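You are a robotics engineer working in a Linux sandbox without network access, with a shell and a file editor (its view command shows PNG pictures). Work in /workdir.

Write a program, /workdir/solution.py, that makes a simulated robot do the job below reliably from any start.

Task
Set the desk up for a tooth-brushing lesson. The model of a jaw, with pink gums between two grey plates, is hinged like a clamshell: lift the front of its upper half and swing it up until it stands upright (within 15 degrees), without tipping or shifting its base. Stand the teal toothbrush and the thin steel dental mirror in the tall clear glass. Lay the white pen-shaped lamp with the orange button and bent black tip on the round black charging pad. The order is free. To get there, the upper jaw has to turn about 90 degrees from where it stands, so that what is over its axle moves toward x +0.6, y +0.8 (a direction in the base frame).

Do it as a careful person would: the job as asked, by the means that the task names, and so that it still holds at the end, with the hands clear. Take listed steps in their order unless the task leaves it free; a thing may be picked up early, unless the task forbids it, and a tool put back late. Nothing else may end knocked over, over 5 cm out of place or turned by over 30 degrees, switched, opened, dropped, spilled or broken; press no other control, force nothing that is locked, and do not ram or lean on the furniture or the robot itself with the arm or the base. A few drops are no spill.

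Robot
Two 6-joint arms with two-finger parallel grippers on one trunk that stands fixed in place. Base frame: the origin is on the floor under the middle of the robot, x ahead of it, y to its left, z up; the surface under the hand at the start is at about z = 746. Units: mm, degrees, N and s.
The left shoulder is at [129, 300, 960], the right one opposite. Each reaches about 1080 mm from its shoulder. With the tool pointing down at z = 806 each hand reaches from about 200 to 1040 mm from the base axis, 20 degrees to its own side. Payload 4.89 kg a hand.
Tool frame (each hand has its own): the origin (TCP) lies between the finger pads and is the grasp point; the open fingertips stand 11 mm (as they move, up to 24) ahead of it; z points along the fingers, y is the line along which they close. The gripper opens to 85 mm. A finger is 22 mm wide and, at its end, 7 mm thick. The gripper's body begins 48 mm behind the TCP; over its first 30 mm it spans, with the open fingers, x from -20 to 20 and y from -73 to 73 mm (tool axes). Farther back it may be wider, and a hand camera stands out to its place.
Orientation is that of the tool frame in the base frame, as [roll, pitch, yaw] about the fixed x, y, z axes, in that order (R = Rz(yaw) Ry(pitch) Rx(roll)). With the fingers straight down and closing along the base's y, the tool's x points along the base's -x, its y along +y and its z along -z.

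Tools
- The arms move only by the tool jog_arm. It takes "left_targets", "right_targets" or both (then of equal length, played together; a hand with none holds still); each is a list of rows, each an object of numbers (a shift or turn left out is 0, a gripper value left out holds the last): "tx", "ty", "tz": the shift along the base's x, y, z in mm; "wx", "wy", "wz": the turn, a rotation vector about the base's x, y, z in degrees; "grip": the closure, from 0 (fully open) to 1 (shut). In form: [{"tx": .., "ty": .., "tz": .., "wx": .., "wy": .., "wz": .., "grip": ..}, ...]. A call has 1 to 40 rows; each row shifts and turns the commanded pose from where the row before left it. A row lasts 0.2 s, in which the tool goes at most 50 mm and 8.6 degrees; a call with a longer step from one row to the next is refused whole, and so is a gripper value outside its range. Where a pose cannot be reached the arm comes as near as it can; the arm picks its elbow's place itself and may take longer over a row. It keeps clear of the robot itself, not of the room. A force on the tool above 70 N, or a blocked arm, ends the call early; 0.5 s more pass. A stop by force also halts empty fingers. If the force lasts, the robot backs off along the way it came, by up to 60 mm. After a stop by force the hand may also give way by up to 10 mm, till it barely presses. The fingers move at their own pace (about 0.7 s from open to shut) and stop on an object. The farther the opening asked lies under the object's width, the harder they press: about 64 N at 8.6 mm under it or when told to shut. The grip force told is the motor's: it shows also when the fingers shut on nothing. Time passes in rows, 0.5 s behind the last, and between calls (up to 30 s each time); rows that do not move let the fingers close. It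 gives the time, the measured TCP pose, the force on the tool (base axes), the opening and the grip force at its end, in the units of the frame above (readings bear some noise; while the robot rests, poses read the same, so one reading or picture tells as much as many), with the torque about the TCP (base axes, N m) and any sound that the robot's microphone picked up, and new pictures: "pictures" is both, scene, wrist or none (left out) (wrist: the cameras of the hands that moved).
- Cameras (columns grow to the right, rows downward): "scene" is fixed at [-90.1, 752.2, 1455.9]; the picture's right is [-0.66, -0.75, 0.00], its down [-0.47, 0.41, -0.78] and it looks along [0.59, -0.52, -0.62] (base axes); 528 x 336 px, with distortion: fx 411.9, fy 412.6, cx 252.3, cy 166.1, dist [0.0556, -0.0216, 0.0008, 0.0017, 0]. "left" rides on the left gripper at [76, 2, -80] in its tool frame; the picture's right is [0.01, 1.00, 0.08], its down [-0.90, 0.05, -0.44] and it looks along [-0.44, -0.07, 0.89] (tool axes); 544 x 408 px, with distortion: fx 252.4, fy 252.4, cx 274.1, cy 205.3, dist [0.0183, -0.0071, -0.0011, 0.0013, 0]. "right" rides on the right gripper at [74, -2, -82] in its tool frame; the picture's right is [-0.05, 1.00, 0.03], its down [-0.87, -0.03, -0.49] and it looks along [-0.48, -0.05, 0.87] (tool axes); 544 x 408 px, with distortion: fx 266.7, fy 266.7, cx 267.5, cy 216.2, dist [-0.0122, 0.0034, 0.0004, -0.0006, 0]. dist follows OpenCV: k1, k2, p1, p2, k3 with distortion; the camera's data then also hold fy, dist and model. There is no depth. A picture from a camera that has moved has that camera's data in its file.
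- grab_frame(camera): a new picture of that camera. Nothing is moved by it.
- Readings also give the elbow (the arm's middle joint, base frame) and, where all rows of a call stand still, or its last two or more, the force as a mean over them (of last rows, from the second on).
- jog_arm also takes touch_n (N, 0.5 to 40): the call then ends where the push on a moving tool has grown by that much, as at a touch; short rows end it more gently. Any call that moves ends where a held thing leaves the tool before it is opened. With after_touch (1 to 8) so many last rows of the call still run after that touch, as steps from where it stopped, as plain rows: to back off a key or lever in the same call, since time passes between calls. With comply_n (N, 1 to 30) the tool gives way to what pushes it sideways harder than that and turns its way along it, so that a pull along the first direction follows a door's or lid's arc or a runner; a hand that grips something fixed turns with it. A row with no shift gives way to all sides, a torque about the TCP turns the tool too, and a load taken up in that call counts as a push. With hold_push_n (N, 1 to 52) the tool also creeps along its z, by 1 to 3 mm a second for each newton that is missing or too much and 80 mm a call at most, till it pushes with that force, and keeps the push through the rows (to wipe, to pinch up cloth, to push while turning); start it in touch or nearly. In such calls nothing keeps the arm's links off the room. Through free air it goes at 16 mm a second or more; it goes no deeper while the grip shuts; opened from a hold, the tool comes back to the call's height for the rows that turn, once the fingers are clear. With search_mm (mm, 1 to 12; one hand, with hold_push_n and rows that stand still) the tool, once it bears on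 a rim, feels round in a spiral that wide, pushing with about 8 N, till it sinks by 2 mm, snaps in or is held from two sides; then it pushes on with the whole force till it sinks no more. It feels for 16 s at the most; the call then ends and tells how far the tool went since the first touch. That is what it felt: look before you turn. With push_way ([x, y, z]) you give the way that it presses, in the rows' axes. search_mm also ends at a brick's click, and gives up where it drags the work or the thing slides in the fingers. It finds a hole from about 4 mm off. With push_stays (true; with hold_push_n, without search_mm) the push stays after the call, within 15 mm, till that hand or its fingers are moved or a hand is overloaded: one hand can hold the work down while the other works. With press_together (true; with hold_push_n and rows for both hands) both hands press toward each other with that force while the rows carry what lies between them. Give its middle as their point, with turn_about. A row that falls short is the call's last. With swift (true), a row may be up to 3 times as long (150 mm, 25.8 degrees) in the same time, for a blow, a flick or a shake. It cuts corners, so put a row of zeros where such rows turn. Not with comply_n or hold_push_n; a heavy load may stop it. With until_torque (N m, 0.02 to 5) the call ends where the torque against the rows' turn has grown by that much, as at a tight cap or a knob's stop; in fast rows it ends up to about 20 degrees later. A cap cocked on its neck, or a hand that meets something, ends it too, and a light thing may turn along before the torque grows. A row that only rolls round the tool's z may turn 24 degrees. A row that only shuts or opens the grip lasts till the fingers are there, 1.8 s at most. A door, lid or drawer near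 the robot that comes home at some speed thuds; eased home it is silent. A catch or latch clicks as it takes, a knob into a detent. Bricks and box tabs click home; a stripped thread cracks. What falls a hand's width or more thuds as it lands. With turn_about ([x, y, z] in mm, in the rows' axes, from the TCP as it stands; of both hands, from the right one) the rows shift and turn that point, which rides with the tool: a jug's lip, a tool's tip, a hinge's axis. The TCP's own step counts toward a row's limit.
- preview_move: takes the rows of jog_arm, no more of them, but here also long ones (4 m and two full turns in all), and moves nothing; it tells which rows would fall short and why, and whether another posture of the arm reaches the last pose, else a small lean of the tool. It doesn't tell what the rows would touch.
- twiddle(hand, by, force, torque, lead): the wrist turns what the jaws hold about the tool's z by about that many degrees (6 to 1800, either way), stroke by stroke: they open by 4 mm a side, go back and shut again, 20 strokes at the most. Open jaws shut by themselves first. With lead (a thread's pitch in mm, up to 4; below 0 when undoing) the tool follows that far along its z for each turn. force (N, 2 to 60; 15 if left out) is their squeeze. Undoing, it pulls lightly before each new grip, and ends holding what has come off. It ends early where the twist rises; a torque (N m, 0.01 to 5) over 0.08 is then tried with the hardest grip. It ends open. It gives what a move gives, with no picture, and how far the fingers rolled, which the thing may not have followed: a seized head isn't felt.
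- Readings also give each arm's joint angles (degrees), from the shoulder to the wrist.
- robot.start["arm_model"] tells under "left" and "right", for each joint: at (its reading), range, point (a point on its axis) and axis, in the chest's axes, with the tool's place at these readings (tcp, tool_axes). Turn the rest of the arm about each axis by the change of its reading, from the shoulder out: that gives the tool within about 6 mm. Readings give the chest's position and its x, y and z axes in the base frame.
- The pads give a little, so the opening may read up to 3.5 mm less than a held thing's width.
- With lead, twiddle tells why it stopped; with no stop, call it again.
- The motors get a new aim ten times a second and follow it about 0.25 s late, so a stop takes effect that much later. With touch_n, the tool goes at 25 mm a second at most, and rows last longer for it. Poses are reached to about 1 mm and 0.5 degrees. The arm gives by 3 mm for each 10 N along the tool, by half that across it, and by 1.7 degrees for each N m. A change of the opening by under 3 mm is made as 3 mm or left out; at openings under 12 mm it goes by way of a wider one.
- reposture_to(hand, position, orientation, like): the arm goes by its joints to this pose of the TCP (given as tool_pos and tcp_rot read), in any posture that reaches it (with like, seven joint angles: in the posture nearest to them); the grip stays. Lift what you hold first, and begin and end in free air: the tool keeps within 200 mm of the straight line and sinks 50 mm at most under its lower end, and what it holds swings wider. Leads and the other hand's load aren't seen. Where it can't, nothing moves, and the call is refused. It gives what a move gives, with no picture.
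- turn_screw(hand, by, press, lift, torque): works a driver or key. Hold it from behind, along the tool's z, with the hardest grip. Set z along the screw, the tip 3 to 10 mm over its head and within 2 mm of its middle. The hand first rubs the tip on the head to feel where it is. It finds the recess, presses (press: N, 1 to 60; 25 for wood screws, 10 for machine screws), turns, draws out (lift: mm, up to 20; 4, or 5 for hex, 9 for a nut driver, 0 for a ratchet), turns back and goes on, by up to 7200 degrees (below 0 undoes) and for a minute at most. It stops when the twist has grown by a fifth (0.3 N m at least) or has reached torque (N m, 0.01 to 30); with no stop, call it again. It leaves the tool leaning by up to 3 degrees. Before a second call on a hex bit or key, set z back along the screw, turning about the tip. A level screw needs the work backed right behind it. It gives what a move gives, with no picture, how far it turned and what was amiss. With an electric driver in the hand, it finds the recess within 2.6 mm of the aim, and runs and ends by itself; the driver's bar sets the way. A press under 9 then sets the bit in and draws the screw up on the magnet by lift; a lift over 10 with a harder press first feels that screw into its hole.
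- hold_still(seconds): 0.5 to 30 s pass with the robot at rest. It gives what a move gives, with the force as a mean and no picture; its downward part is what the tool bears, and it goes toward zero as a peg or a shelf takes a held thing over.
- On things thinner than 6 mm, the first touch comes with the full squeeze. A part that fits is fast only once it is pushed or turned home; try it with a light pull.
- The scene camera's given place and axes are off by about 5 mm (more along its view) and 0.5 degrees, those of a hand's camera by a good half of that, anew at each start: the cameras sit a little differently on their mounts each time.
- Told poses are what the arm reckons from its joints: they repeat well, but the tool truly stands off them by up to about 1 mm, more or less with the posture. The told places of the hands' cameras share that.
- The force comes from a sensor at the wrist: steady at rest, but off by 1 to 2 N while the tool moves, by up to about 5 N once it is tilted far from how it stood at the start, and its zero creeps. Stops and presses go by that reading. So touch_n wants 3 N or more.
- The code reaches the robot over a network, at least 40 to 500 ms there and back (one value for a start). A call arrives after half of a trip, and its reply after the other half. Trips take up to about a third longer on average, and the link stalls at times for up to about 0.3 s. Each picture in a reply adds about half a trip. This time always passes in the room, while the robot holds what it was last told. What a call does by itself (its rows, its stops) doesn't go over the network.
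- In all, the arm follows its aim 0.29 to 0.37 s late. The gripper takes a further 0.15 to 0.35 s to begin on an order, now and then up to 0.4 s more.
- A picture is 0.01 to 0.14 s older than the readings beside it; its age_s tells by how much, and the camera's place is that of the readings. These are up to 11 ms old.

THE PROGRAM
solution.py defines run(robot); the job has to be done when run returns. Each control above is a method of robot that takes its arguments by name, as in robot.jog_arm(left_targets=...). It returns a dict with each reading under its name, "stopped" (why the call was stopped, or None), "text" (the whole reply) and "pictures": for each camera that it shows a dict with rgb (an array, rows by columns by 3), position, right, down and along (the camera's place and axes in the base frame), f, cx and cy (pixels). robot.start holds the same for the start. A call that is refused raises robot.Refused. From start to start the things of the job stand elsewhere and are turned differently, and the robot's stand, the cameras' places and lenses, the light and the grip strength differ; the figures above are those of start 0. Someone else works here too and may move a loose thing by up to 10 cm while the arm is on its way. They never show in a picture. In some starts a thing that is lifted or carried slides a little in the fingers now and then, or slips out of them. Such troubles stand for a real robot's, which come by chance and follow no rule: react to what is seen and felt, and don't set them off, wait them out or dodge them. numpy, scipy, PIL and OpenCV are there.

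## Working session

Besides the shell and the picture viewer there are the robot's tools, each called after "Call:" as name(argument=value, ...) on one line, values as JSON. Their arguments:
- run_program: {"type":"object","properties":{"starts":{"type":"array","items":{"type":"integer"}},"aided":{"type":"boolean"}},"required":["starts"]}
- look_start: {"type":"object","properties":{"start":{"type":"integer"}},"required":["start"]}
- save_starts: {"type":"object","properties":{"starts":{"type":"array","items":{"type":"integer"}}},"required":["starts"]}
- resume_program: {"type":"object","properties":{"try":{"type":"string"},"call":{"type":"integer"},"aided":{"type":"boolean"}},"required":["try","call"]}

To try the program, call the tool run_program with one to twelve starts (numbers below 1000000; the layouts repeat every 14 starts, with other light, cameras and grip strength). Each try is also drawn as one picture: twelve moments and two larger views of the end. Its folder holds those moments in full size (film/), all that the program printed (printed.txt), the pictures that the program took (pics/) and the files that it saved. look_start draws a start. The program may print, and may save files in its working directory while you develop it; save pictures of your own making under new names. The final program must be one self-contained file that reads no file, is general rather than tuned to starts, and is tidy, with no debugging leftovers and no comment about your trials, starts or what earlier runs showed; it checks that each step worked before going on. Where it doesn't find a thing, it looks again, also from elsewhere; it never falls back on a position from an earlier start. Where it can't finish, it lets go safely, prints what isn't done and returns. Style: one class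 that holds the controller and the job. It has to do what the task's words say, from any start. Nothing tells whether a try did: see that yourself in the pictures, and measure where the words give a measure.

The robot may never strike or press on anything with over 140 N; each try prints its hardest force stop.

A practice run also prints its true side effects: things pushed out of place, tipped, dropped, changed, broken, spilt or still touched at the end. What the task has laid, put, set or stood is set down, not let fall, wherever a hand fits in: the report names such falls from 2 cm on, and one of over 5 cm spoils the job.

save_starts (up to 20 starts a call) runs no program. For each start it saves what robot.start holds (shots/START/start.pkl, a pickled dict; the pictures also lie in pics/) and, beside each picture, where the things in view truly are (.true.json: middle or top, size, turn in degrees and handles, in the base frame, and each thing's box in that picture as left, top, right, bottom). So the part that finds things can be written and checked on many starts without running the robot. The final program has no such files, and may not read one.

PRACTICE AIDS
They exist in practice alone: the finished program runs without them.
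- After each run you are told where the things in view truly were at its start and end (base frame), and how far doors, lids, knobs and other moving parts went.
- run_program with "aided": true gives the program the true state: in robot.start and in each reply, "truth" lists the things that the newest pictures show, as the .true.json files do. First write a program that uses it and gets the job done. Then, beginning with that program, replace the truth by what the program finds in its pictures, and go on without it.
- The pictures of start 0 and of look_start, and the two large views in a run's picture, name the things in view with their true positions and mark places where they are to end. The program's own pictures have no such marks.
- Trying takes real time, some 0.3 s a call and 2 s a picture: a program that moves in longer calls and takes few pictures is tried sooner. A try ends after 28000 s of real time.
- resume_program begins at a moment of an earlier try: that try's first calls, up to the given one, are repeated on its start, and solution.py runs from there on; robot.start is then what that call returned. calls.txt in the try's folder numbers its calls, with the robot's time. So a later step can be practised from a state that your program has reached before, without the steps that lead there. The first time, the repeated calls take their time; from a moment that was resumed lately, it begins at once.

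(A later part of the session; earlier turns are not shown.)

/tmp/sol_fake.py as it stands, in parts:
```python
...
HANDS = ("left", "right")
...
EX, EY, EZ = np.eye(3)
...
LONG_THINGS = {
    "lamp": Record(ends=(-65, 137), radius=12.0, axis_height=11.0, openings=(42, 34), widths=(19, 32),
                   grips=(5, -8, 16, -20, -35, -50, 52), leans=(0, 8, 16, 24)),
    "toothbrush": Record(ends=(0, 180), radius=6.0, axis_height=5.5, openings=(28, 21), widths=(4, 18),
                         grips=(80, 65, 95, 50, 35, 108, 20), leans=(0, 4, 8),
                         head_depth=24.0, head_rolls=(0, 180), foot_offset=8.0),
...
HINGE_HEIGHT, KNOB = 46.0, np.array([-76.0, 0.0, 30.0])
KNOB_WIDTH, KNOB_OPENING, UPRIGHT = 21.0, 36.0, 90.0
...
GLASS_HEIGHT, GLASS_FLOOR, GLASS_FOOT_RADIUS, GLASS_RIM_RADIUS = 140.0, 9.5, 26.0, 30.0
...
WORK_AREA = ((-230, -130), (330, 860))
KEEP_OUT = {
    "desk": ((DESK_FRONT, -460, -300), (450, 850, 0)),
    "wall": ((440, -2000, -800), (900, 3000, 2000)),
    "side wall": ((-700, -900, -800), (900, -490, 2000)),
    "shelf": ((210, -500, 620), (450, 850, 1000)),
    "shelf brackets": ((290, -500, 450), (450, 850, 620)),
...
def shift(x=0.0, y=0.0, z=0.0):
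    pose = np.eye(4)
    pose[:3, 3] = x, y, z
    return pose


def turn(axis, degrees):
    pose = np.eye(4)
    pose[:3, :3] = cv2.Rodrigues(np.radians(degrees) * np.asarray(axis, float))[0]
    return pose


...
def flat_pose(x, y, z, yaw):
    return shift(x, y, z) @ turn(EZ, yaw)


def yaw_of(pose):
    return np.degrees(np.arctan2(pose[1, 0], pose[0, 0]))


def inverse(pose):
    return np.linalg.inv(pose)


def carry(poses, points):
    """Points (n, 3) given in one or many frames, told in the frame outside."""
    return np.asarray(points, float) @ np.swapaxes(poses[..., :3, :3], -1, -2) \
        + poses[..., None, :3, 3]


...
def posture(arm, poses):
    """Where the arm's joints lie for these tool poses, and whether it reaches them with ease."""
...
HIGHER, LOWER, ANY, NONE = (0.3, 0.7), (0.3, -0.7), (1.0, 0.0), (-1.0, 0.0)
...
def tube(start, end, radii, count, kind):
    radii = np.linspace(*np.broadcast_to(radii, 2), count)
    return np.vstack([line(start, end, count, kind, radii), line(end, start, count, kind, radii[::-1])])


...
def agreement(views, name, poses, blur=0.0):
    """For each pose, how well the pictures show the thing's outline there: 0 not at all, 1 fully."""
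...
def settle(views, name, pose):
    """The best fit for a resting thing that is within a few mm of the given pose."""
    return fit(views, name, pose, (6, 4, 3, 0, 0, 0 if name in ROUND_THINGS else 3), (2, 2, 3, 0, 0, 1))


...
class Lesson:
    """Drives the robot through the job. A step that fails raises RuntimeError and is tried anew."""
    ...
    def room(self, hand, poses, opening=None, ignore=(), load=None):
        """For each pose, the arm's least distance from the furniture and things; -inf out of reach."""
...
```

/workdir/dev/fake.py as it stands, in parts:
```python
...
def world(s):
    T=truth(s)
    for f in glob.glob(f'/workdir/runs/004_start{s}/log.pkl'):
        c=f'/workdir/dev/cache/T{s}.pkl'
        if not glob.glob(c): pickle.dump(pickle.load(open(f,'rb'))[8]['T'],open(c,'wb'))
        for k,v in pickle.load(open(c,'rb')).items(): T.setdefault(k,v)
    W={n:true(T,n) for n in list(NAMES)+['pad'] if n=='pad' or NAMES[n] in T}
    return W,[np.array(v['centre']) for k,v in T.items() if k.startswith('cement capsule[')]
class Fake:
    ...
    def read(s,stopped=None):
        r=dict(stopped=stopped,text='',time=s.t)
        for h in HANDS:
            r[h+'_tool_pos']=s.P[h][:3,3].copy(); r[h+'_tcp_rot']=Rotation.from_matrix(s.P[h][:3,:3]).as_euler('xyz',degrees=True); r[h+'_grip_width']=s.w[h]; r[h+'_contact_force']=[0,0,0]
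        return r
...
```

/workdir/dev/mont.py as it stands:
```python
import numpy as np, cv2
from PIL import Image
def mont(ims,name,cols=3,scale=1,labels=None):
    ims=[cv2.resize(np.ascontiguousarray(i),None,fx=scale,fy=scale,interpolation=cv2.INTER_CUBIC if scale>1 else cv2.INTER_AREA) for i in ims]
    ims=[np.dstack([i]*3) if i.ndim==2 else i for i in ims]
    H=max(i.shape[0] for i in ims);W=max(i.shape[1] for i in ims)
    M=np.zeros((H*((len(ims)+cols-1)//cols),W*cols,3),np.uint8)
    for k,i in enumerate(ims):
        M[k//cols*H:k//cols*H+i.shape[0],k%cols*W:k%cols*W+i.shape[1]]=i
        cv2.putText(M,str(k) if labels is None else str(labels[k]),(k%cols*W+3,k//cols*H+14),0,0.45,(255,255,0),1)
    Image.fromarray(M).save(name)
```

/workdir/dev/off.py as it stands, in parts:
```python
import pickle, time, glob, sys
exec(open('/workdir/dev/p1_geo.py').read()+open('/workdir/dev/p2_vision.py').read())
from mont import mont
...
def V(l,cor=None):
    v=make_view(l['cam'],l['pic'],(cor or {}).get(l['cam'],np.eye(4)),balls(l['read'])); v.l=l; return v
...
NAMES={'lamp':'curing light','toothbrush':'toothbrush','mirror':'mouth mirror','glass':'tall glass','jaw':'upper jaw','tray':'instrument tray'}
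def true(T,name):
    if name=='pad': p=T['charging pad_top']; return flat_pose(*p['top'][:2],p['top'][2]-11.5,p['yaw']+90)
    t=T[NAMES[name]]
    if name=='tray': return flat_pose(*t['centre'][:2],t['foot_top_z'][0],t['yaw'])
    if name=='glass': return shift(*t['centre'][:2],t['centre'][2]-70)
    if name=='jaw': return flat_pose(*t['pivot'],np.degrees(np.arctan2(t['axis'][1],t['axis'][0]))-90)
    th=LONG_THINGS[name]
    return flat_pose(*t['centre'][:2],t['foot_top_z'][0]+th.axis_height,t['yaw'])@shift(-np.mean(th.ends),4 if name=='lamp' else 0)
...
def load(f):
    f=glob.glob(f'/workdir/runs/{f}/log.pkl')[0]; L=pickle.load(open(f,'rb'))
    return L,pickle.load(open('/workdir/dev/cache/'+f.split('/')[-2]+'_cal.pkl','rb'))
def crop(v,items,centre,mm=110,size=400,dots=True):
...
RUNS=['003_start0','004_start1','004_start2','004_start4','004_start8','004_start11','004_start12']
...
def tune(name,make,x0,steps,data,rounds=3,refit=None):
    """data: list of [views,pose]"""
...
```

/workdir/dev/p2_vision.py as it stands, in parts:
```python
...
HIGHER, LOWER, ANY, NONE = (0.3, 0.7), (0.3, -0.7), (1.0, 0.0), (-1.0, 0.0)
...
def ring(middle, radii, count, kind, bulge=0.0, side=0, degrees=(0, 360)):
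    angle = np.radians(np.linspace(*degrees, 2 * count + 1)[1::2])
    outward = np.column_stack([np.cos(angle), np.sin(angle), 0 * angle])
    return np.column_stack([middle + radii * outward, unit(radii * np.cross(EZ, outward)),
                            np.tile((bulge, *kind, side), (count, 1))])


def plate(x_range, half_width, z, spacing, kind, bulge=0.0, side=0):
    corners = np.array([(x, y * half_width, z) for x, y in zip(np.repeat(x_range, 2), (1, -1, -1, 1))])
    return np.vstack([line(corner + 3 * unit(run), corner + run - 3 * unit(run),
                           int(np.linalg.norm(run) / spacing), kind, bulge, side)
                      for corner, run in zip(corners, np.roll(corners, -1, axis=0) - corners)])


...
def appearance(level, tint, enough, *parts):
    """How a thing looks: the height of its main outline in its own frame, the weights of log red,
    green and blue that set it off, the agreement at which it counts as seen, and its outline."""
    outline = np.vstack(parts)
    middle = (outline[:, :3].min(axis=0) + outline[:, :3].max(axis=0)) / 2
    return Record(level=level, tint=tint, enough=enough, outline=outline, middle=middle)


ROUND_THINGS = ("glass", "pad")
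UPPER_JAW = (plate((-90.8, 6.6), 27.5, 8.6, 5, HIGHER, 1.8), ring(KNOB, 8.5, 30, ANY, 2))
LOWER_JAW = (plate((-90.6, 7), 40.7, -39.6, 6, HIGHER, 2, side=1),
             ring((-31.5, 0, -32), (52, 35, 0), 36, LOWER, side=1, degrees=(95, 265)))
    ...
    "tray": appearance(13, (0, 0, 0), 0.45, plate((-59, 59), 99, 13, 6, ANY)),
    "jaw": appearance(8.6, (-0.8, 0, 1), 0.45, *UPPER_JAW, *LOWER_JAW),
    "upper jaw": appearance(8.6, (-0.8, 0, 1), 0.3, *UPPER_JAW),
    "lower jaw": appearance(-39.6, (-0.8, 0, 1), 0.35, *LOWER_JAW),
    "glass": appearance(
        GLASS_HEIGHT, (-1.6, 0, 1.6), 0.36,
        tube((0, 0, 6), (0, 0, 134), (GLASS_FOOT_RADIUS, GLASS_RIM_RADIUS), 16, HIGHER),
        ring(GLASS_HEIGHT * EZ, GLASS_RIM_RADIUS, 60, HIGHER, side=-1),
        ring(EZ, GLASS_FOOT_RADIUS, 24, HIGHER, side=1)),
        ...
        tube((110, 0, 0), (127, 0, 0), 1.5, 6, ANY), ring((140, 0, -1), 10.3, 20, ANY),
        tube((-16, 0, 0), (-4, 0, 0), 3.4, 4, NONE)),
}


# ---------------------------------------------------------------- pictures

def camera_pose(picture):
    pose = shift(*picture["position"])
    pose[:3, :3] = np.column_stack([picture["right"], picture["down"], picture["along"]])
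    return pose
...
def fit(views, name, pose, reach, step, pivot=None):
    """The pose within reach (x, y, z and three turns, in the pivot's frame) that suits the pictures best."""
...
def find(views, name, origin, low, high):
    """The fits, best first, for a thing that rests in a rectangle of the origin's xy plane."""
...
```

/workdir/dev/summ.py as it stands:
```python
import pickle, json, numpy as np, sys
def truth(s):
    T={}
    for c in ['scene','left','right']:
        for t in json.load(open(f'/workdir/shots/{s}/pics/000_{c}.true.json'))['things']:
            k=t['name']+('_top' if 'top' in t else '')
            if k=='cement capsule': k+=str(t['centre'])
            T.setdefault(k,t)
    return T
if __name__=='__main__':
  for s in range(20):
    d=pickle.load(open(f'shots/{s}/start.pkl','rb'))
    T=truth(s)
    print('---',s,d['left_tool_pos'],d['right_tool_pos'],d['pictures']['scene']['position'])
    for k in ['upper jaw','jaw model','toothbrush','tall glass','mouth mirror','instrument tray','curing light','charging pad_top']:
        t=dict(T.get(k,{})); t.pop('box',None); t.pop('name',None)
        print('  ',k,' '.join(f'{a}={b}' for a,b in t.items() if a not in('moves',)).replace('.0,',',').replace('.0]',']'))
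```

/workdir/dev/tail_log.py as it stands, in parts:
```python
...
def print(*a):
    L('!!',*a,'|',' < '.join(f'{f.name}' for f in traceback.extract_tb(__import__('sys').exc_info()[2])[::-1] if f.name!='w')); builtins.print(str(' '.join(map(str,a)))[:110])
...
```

```bash
cd /workdir/dev; cat >> off.py <<'EOF'
def LOG(f): return pickle.load(open(glob.glob(f'/workdir/runs/{f}/log.pkl')[0],'rb'))
def W(l): return V(l,l['cor'])
EOF
cat > t1.py <<'EOF'
from off import *
ims=[]
for f,ks in (('006_start0',(17,18)),('006_start7',(17,18)),('006_start9',(17,18)),('006_start10',(17,18))):
    L=LOG(f)
    for k in ks:
        l=L[k]; v=W(l); j=true(l['T'],'jaw'); u=j@turn(EY,l['T']['upper jaw']['now'])
        ims.append(crop(v,[('upper jaw',u)],carry(j,[(-20,0,30)])[0],95))
mont(ims,'a.png',4)
EOF
python t1.py
```

```text
(no output)
```

View /workdir/dev/a.png

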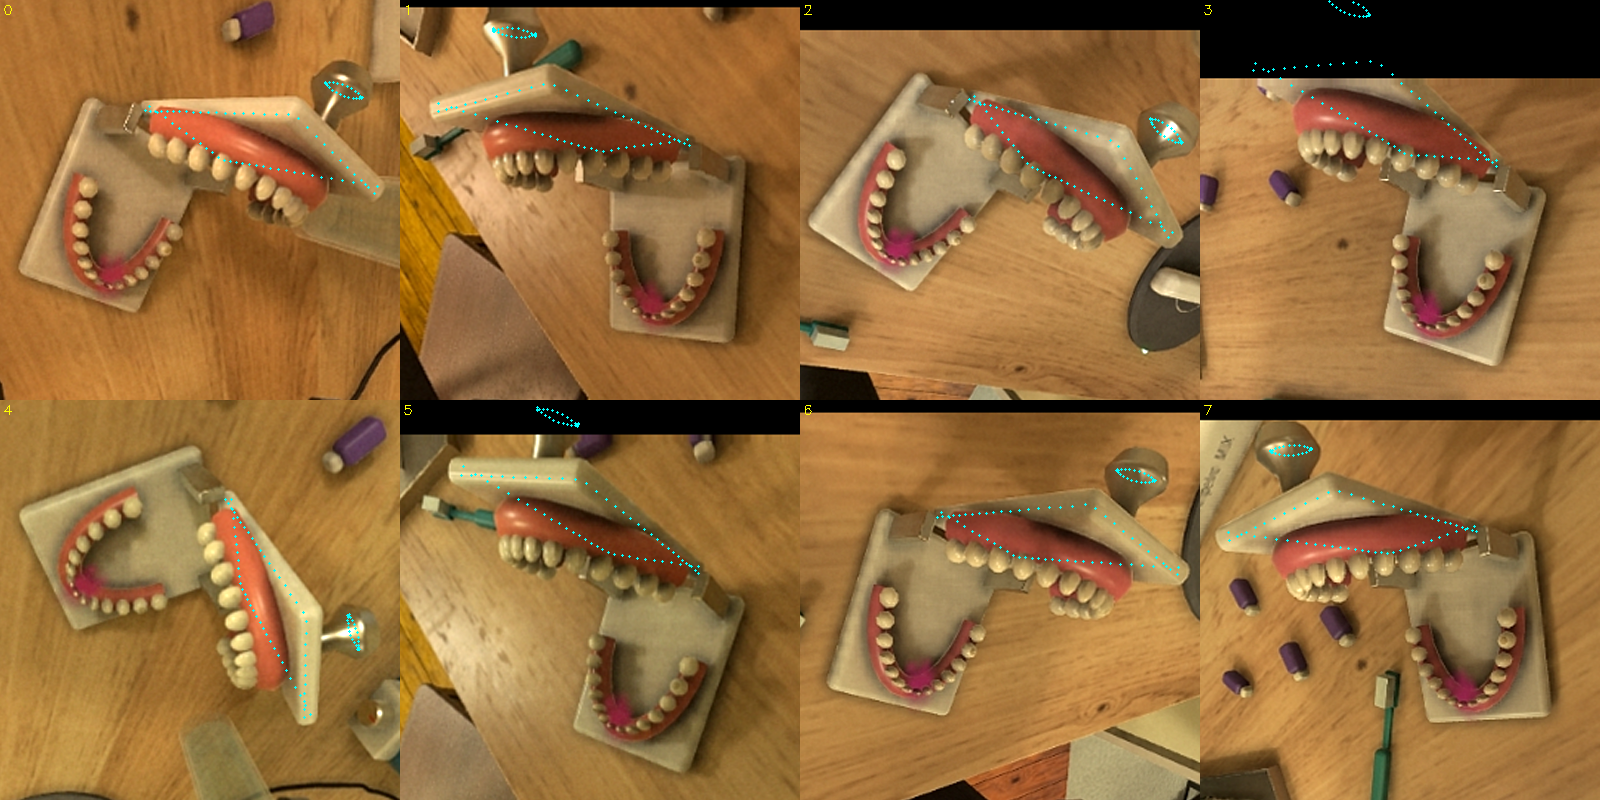

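```bash
cd /workdir/dev; cat > t1.py <<'EOF'
from off import *
data=[]
for f in ('006_start0','006_start7','006_start9','006_start10','006_start6'):
    L=LOG(f)
    for ks in ((14,15),(17,18),(21,22),(25,26)):
        l=L[ks[1]]; vs=[W(L[k]) for k in ks]; a=l['T']['upper jaw']['now']; j=settle(vs,'lower jaw' if a>5 else 'jaw',true(l['T'],'jaw')).pose
        data.append([vs,j@turn(EY,a),j,a])
def make(x0,y,z,r,kz,kr):
    c=[(0,y,z),(x0,y,z),(x0,-y,z),(0,-y,z)]
    return np.vstack([tube(a,b,r,16,HIGHER) for a,b in zip(c,c[1:])]+[tube((-76,0,kz-2),(-76,0,kz+2),kr,3,ANY)])
x=tune('upper jaw',make,(-89,26,7,3.5,29,10),(.5,.5,.5,.3,.5,.3),[d[:2] for d in data])
for vs,u,j,a in data:
    A=np.arange(0,97); s=agreement(vs,'upper jaw',np.array([j@turn(EY,k) for k in A])); b=A[np.argmax(s)]
    print(a,b,round(s.max(),2),round(s[np.abs(A-b)>8].max(),2),'| jaw',round(agreement(vs,'jaw',j[None])[0],2),'lower',round(agreement(vs,'lower jaw',j[None])[0],2))
ims=[]
for f,ks in (('006_start0',(38,39,40,48,49,50)),('006_start7',(38,39,40)),('006_start9',(38,39,40)),('006_start6',(35,36,37,45,46,47))):
    L=LOG(f)
    for k in ks:
        l=L[k]; ims.append(crop(W(l),[],true(l['T'],'glass')[:3,3]+115*EZ,75,size=300))
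mont(ims,'a.png',6)
EOF
python t1.py
```

```text
[-89.   26.    8.    3.5  30.   10.3] 0.333
[-88.8  26.2   8.    3.5  30.   10.3] 0.336
[-88.8  26.2   8.    3.5  29.8  10.3] 0.336
-0.0 0 0.38 0.09 | jaw 0.72 lower 0.8
87.3 87 0.36 0.1 | jaw 0.22 lower 0.88
87.5 87 0.39 0.05 | jaw 0.2 lower 0.87
87.9 90 0.32 0.06 | jaw 0.22 lower 0.83
-0.0 0 0.45 0.1 | jaw 0.81 lower 0.83
87.3 88 0.23 0.07 | jaw 0.23 lower 0.88
87.5 88 0.25 0.09 | jaw 0.24 lower 0.87
88.5 89 0.23 0.09 | jaw 0.24 lower 0.88
-0.0 0 0.38 0.11 | jaw 0.77 lower 0.84
84.8 85 0.4 0.05 | jaw 0.21 lower 0.87
85.2 85 0.47 0.08 | jaw 0.21 lower 0.89
86.7 88 0.38 0.09 | jaw 0.22 lower 0.88
-0.0 0 0.42 0.13 | jaw 0.81 lower 0.84
88.2 88 0.3 0.04 | jaw 0.25 lower 0.87
88.2 88 0.21 0.06 | jaw 0.26 lower 0.88
88.4 88 0.31 0.05 | jaw 0.26 lower 0.89
-0.0 1 0.43 0.14 | jaw 0.79 lower 0.82
-0.0 1 0.42 0.11 | jaw 0.78 lower 0.81
-0.0 1 0.42 0.11 | jaw 0.78 lower 0.82
-0.0 0 0.41 0.12 | jaw 0.76 lower 0.83
```

View /workdir/dev/a.png

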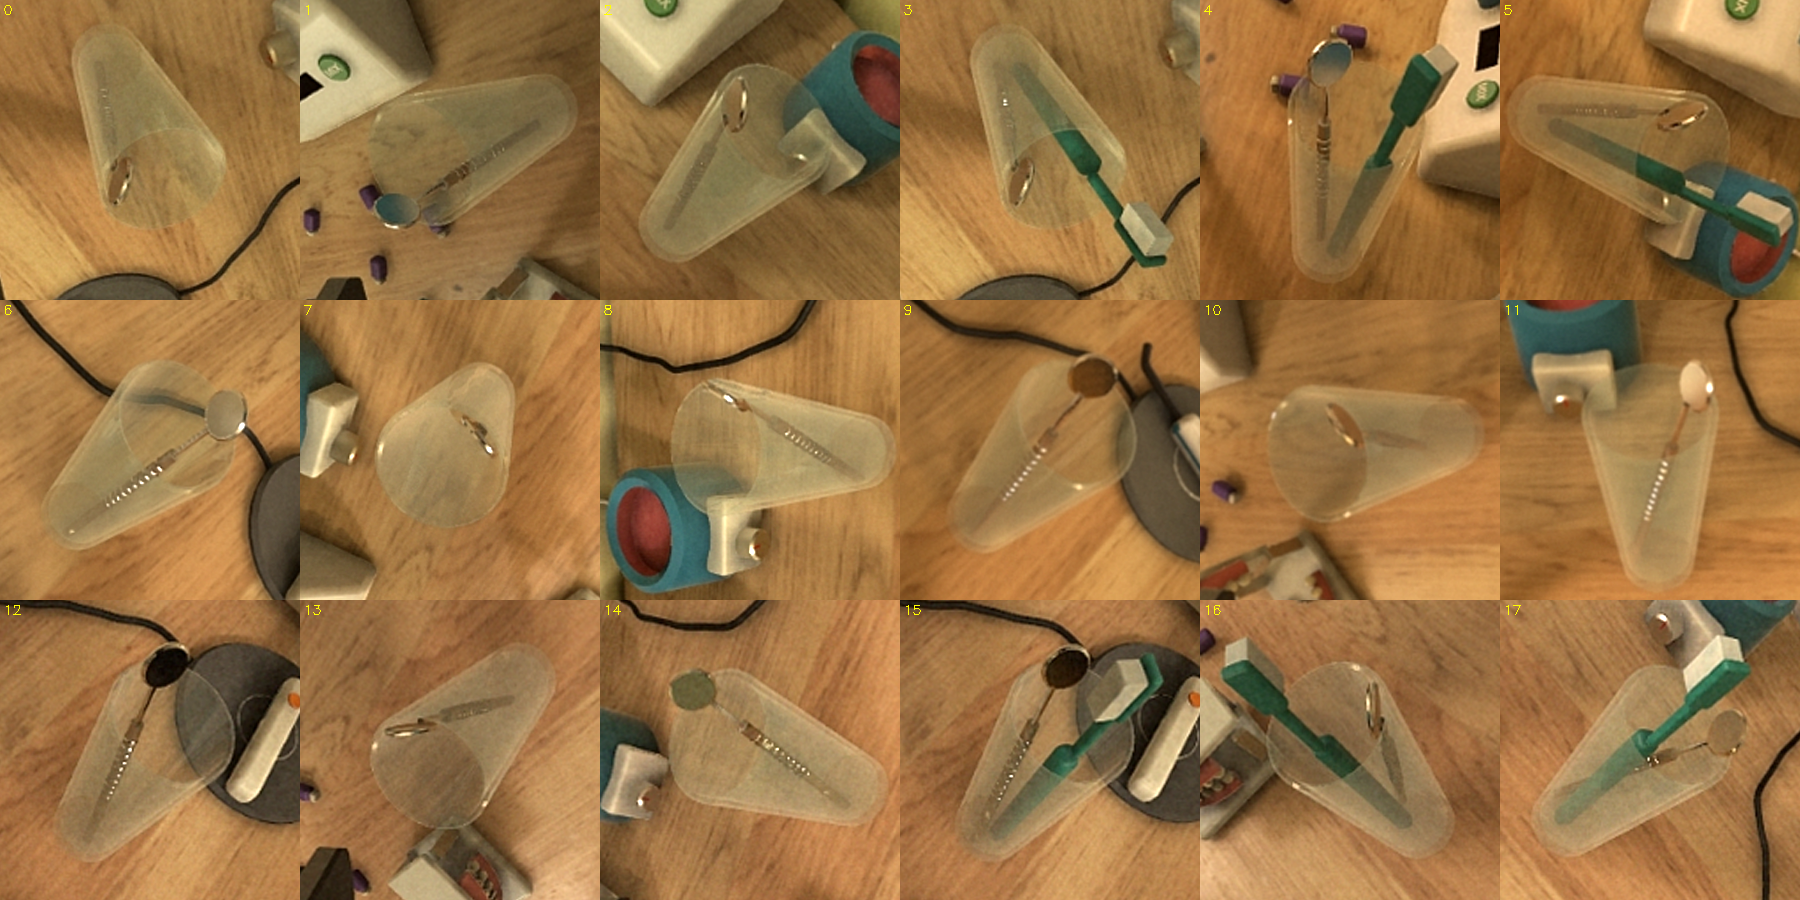

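```bash
cd /workdir/dev; python - <<'EOF'
import re
s=open('p2_vision.py').read()
s=s.replace('''UPPER_JAW = (plate((-90.8, 6.6), 27.5, 8.6, 5, HIGHER, 1.8), ring(KNOB, 8.5, 30, ANY, 2))
''','''UPPER_RIM = ((0, 26, 8), (-89, 26, 8), (-89, -26, 8), (0, -26, 8))
''')
s=s.replace('''    "jaw": appearance(8.6, (-0.8, 0, 1), 0.45, *UPPER_JAW, *LOWER_JAW),
    "upper jaw": appearance(8.6, (-0.8, 0, 1), 0.3, *UPPER_JAW),
''','''    "jaw": appearance(
        8.6, (-0.8, 0, 1), 0.45,
        plate((-90.8, 6.6), 27.5, 8.6, 5, HIGHER, 1.8), ring(KNOB, 8.5, 30, ANY, 2), *LOWER_JAW),
    "upper jaw": appearance(
        8.6, (-0.8, 0, 1), 0.15, tube(KNOB - 2 * EZ, KNOB + 2 * EZ, 10.3, 3, ANY),
        *(tube(start, end, 3.5, 16, HIGHER) for start, end in zip(UPPER_RIM, UPPER_RIM[1:]))),
''')
s=s.replace('''"lower jaw": appearance(-39.6, (-0.8, 0, 1), 0.35,''','''"lower jaw": appearance(-39.6, (-0.8, 0, 1), 0.5,''')
s=s.replace('''        tube((-16, 0, 0), (-4, 0, 0), 3.4, 4, NONE)),
}''','''        tube((-16, 0, 0), (-4, 0, 0), 3.4, 4, NONE)),
    "standing mirror": appearance(
        0, (0, 0, 0), 0.3,
        tube((80, 0, 0), (106, 0, 0), 3.3, 7, ANY), tube((110, 0, 0), (127, 0, 0), 1.5, 6, ANY),
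        ring((140, 0, 0), 9, 30, ANY, 1.5)),
    "standing toothbrush": appearance(
        0, (-0.6, 0.6, 0), 0.3,
        tube((60, 0, 0), (115, 0, 0), 6, 10, HIGHER), tube((124, 0, -3), (150, 0, -3), 2.7, 12, HIGHER)),
}''')
open('p2_vision.py','w').write(s)
EOF
cat > t2.py <<'EOF'
from off import *
def standing(views,name,glass):
    look='standing '+name; foot=glass@shift(z=GLASS_FLOOR)
    poses=np.array([foot@turn(EZ,a)@shift(o)@turn(EY,t-90)@turn(EX,r) for a in range(0,360,5) for o in (0,) for t in range(3,15) for r in range(0,360,30)])
    sc=np.concatenate([agreement(views,look,p,1.5) for p in np.array_split(poses,8)])
    p=poses[np.argmax(sc)]
    return fit(views,look,p,(2,2,2,10,9,9),(2,2,2,10,3,3),pivot=p@shift(135))
for f,kss in (('006_start0',((38,39,40),(48,49,50))),('006_start7',((38,39,40),(41,42,43))),('006_start9',((38,39,40),(41,42,43))),('006_start6',((35,36,37),(45,46,47)))):
    L=LOG(f)
    for ks in kss:
        l=L[ks[-1]]; vs=[W(L[k]) for k in ks]; g=true(l['T'],'glass'); t=time.time(); o=[]
        for n in ('mirror','toothbrush'):
            r=standing(vs,n,g); o+=[n,round(r.score,2),round(standing(vs[:2],n,g).score,2),carry(r.pose,[np.mean(LONG_THINGS[n].ends)*EX])[0]-l['T'][NAMES[n]]['centre']]
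        print(f,*o,round(time.time()-t,1))
for f in RUNS:
    L,c=load(f); ls=[l for l in L if l['tag']=='locate glass'][:2]
    if ls: vs=[V(l,c['cor'] if isinstance(c,dict) and 'cor' in c else getattr(c,'corrections',None)) for l in ls]; print(f,'empty',[round(standing(vs,n,true(ls[0]['T'],'glass')).score,2) for n in ('mirror','toothbrush')])
ims=[]
for f,kss in (('006_start7',((52,53),(56,57),(73,74),(31,32))),('006_start9',((50,51),(67,68),(71,72),(88,89),(31,32)))):
    L=LOG(f)
    for ks in kss:
        l=L[ks[-1]]; vs=[W(L[k]) for k in ks]; r=find(vs,'mirror',l['desk']@shift(z=5.5),*WORK_AREA)[0]; print(f,ks,round(r.score,2))
        ims+=[crop(v,[('mirror',r.pose)],carry(r.pose,[75*EX])[0],100,size=300) for v in vs]
mont(ims,'a.png',6)
EOF
python t2.py
```

```text
006_start0 mirror 0.43 0.4 [-0.   0.4  0.1] toothbrush 0.24 0.2 [ 206.6 -194.5   87.7] 3.8
006_start0 mirror 0.47 0.62 [ 14.3 -19.   -0.8] toothbrush 0.77 0.78 [-1.2 -1.1 -0.9] 4.1
006_start7 mirror 0.39 0.35 [ 1.  -1.  -0.1] toothbrush 0.19 0.19 [ 259.7 -277.6   87.7] 3.9
006_start7 mirror 0.42 0.44 [ 0.2 -2.6 -0.1] toothbrush 0.18 0.22 [ 262.  -281.6   91.5] 4.0
006_start9 mirror 0.49 0.52 [0.3 1.8 0. ] toothbrush 0.16 0.18 [ 171.8 -321.4   90.5] 4.0
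006_start9 mirror 0.51 0.49 [ 0.6  1.5 -0.1] toothbrush 0.15 0.18 [ 171.6 -322.2   85.8] 4.0
006_start6 mirror 0.58 0.62 [ 0.8  0.1 -1.3] toothbrush 0.24 0.27 [ 190.3 -236.5   89.5] 4.0
006_start6 mirror 0.45 0.62 [-21.7   2.5   3.6] toothbrush 0.76 0.78 [-1.  -1.9 -0.4] 4.0
003_start0 empty [np.float64(0.47), np.float64(0.24)]
004_start1 empty [np.float64(0.57), np.float64(0.23)]
004_start2 empty [np.float64(0.55), np.float64(0.29)]
004_start4 empty [np.float64(0.56), np.float64(0.17)]
004_start8 empty [np.float64(0.44), np.float64(0.29)]
004_start11 empty [np.float64(0.42), np.float64(0.23)]
004_start12 empty [np.float64(0.42), np.float64(0.23)]
006_start7 (52, 53) 0.38
006_start7 (56, 57) 0.35
006_start7 (73, 74) 0.36
006_start7 (31, 32) 0.57
006_start9 (50, 51) 0.48
006_start9 (67, 68) 0.41
006_start9 (71, 72) 0.49
006_start9 (88, 89) 0.42
006_start9 (31, 32) 0.63
```

View /workdir/dev/a.png

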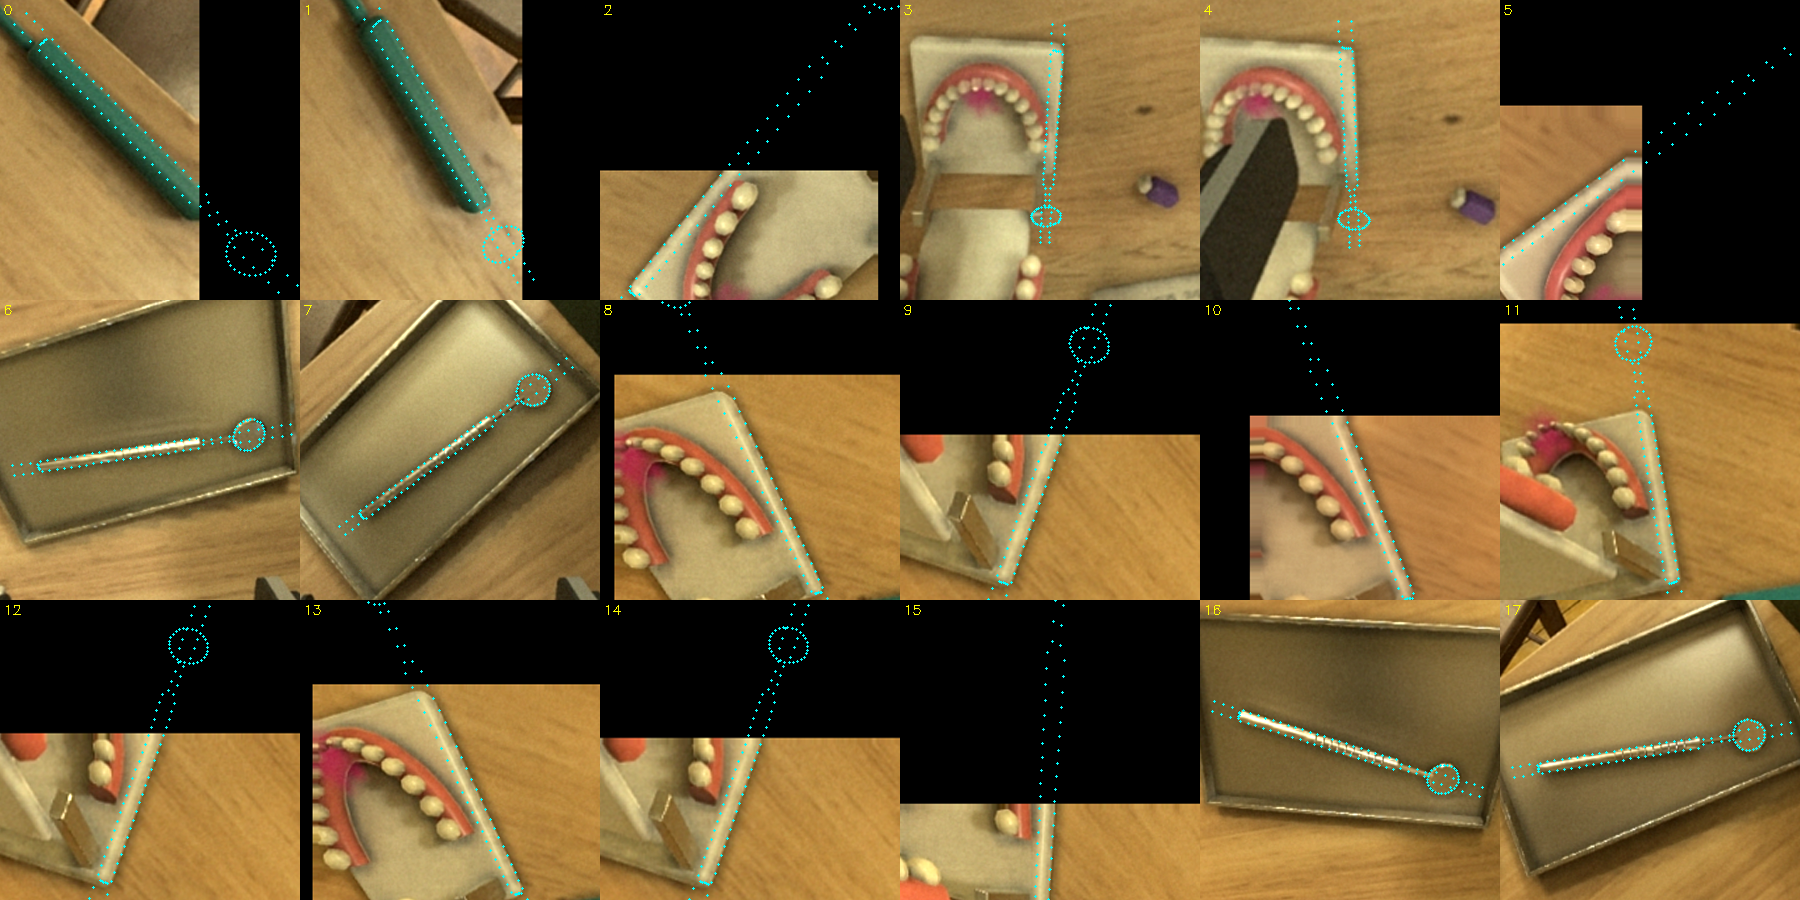

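```bash
cd /workdir/dev; cat > t3.py <<'EOF'
exec(open('t2.py').read().split('for f,kss')[0])
ims=[]
for f in RUNS[:4]:
    L,c=load(f); ls=[l for l in L if l['tag']=='locate glass'][:2]; print(type(c),[l['T']['mouth mirror']['centre'] for l in ls])
    vs=[V(l,getattr(c,'corrections',None)) for l in ls]; g=true(ls[0]['T'],'glass'); r=standing(vs,'mirror',g)
    ims+=[crop(v,[('standing mirror',r.pose)],g[:3,3]+115*EZ,70,size=300) for v in vs]
mont(ims,'a.png',4)
EOF
python t3.py
```

```text
<class 'types.SimpleNamespace'> [[433.0, 570.0, 753.0], [433.0, 570.0, 753.0]]
<class 'types.SimpleNamespace'> [[520.0, 515.0, 752.0], [520.0, 515.0, 752.0]]
<class 'types.SimpleNamespace'> [[479.0, 505.0, 761.0], [479.0, 505.0, 761.0]]
<class 'types.SimpleNamespace'> [[1096.0, -252.0, 762.0], [1096.0, -252.0, 762.0]]
```

View /workdir/dev/a.png

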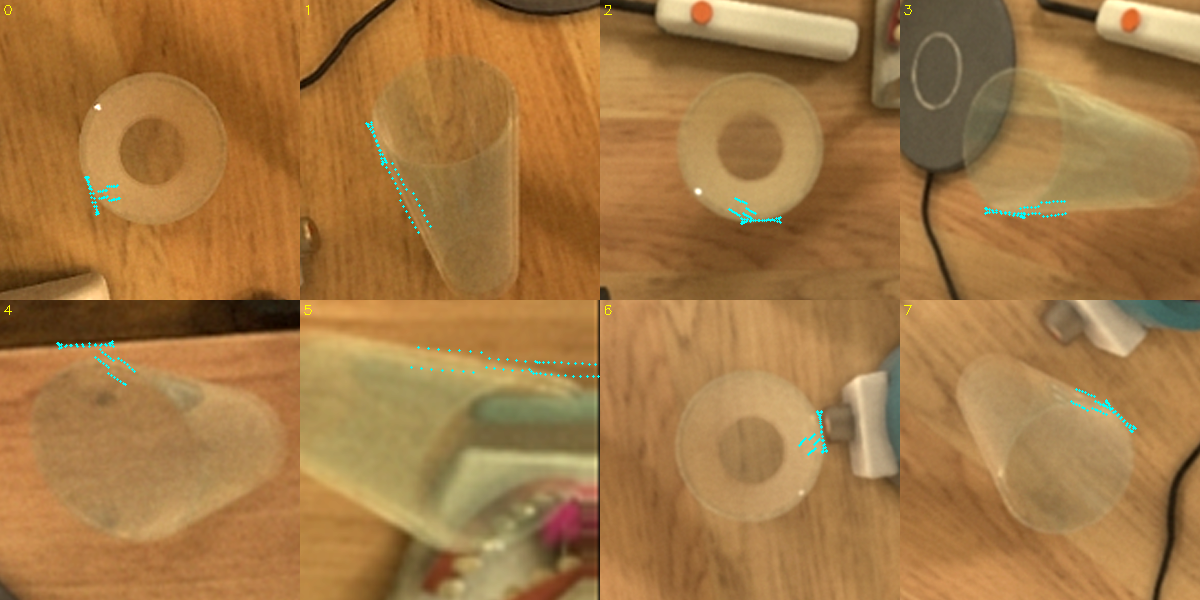

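```bash
cd /workdir/dev; sed -i "s#runs/004_start{s}/log.pkl#runs/00[46]_start{s}/log.pkl#" fake.py; cat > why.py <<'EOF'
import fake
from fake import *
def setup(st,jit=0):
    F=fake.F=Fake(st,jit>0,jit); J=F.job=Lesson(F); J.desk=F.W['pad']; J.places={k:v.copy() for k,v in F.W.items()}; J.capsules=F.caps; return F,J
def worst(J,hand,poses,opening,ignore=(),load=None):
    p=posture(J.arms[hand],poses)
    if not p.reached.all(): return f'unreached {np.where(~p.reached)[0][[0,-1]]} stretch {p.stretch.min():.0f}-{p.stretch.max():.0f} roll {p.roll[0]:.0f}..{p.roll[-1]:.0f}'
    names=set(KEEP_OUT)|{'trunk','capsule'}|set(J.places); r={}
    for n in names-set(ignore):
        try: v=J.room(hand,poses,opening,tuple(names-{n}),load); r[n]=(round(v.min()),int(v.argmin()))
        except ValueError: pass
    return sorted(r.items(),key=lambda a:a[1])[:2]
EOF
cat > t4.py <<'EOF'
from why import *
for st in (6,13):
    F,J=setup(st); jaw=J.places['jaw']; print(st,'glass in jaw frame',carry(inverse(jaw),[J.places['glass'][:3,3]]),'yaw',yaw_of(jaw)); del J.places['lamp']
    for hand,flip,slant in product(HANDS,(0,180),(22,46,70,88,100)):
        hold = shift(*KNOB) @ turn(EY, 180 - slant) @ flat_pose(0, 0, -11, flip)
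        poses = [jaw @ turn(EY, angle) @ hold for angle in np.linspace(0, UPRIGHT, 37)]
        poses = np.array([poses[0] @ shift(z=-48), *poses, poses[-1] @ shift(z=-48)])
        print(hand,flip,slant,worst(J,hand,poses,36,('jaw',)))
for st in range(14):
    F,J=setup(st); jaw=J.places['jaw']; print(st,'glass in jaw frame',carry(inverse(jaw),[J.places['glass'][:3,3]])[0,:2],'yaw',round(yaw_of(jaw)))
EOF
python t4.py
```

```text
6 glass in jaw frame [[  52.8 -165.8  -46. ]] yaw 2.862405226111761
left 0 22 [('mixer', (-10, 37)), ('wall', (43, 38))]
left 0 46 unreached [0 3] stretch 136-649 roll -17..-4
left 0 70 unreached [0 9] stretch 167-545 roll -12..-7
left 0 88 unreached [ 0 12] stretch 176-456 roll -1..-8
left 0 100 [('trunk', (-54, 0)), ('desk', (-24, 1))]
left 180 22 unreached [ 6 38] stretch 222-729 roll 166..178
left 180 46 unreached [ 0 38] stretch 136-649 roll 163..176
left 180 70 unreached [ 0 38] stretch 167-545 roll 168..173
left 180 88 unreached [ 0 38] stretch 176-456 roll 179..172
left 180 100 unreached [ 0 38] stretch 185-393 roll -173..170
right 0 22 unreached [26 38] stretch 597-962 roll 53..13
right 0 46 unreached [33 38] stretch 556-888 roll 53..26
right 0 70 [('trunk', (-38, 0)), ('desk', (22, 1))]
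right 0 88 unreached [0 0] stretch 575-739 roll 5..42
right 0 100 [('trunk', (-54, 0)), ('desk', (-52, 1))]
right 180 22 unreached [26 38] stretch 597-962 roll -127..-167
right 180 46 unreached [33 38] stretch 556-888 roll -127..-154
right 180 70 [('trunk', (-38, 0)), ('desk', (40, 1))]
right 180 88 unreached [0 2] stretch 575-739 roll -175..-138
right 180 100 unreached [3 7] stretch 580-724 roll 156..-136
13 glass in jaw frame [[ 98.6 -78.8 -46. ]] yaw -31.9447527762034
left 0 22 [('glass', (-11, 37)), ('mixer', (47, 38))]
left 0 46 unreached [0 1] stretch 126-719 roll 28..8
left 0 70 unreached [0 8] stretch 124-607 roll 26..12
left 0 88 unreached [ 0 12] stretch 175-510 roll 4..15
left 0 100 unreached [ 0 14] stretch 187-443 roll -18..17
left 180 22 unreached [22 38] stretch 254-804 roll -156..-176
left 180 46 unreached [ 0 38] stretch 126-719 roll -152..-172
left 180 70 unreached [0 8] stretch 124-607 roll -154..-168
left 180 88 unreached [ 0 12] stretch 175-510 roll -176..-165
left 180 100 unreached [ 0 14] stretch 187-443 roll 162..-163
right 0 22 [('glass', (-11, 37)), ('desk lamp', (30, 38))]
right 0 46 [('trunk', (0, 0)), ('glass', (8, 37))]
right 0 70 unreached [1 1] stretch 636-689 roll 118..62
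right 0 88 unreached [0 8] stretch 635-757 roll 170..70
right 0 100 unreached [ 0 13] stretch 634-846 roll -139..74
right 180 22 [('glass', (-11, 37)), ('wax pot', (24, 38))]
right 180 46 [('trunk', (0, 0)), ('glass', (8, 37))]
right 180 70 unreached [1 1] stretch 636-689 roll -62..-118
right 180 88 unreached [0 8] stretch 635-757 roll -10..-110
right 180 100 unreached [ 0 13] stretch 634-846 roll 41..-106
0 glass in jaw frame [  39.8 -156.3] yaw 52
1 glass in jaw frame [  39.8 -124.5] yaw -4
2 glass in jaw frame [-119.2 -115.6] yaw -4
3 glass in jaw frame [ -36.3 -108.4] yaw 7
4 glass in jaw frame [198.3  40.3] yaw -86
5 glass in jaw frame [  97.2 -100.4] yaw 37
6 glass in jaw frame [  52.8 -165.8] yaw 3
7 glass in jaw frame [184.4 -99.3] yaw -19
8 glass in jaw frame [ -46.  -107.7] yaw 21
9 glass in jaw frame [ -12.2 -200.2] yaw 33
10 glass in jaw frame [130.4  44.4] yaw -32
11 glass in jaw frame [ 162.5 -155.7] yaw 4
12 glass in jaw frame [ 111.2 -210. ] yaw 22
13 glass in jaw frame [ 98.6 -78.8] yaw -32
```

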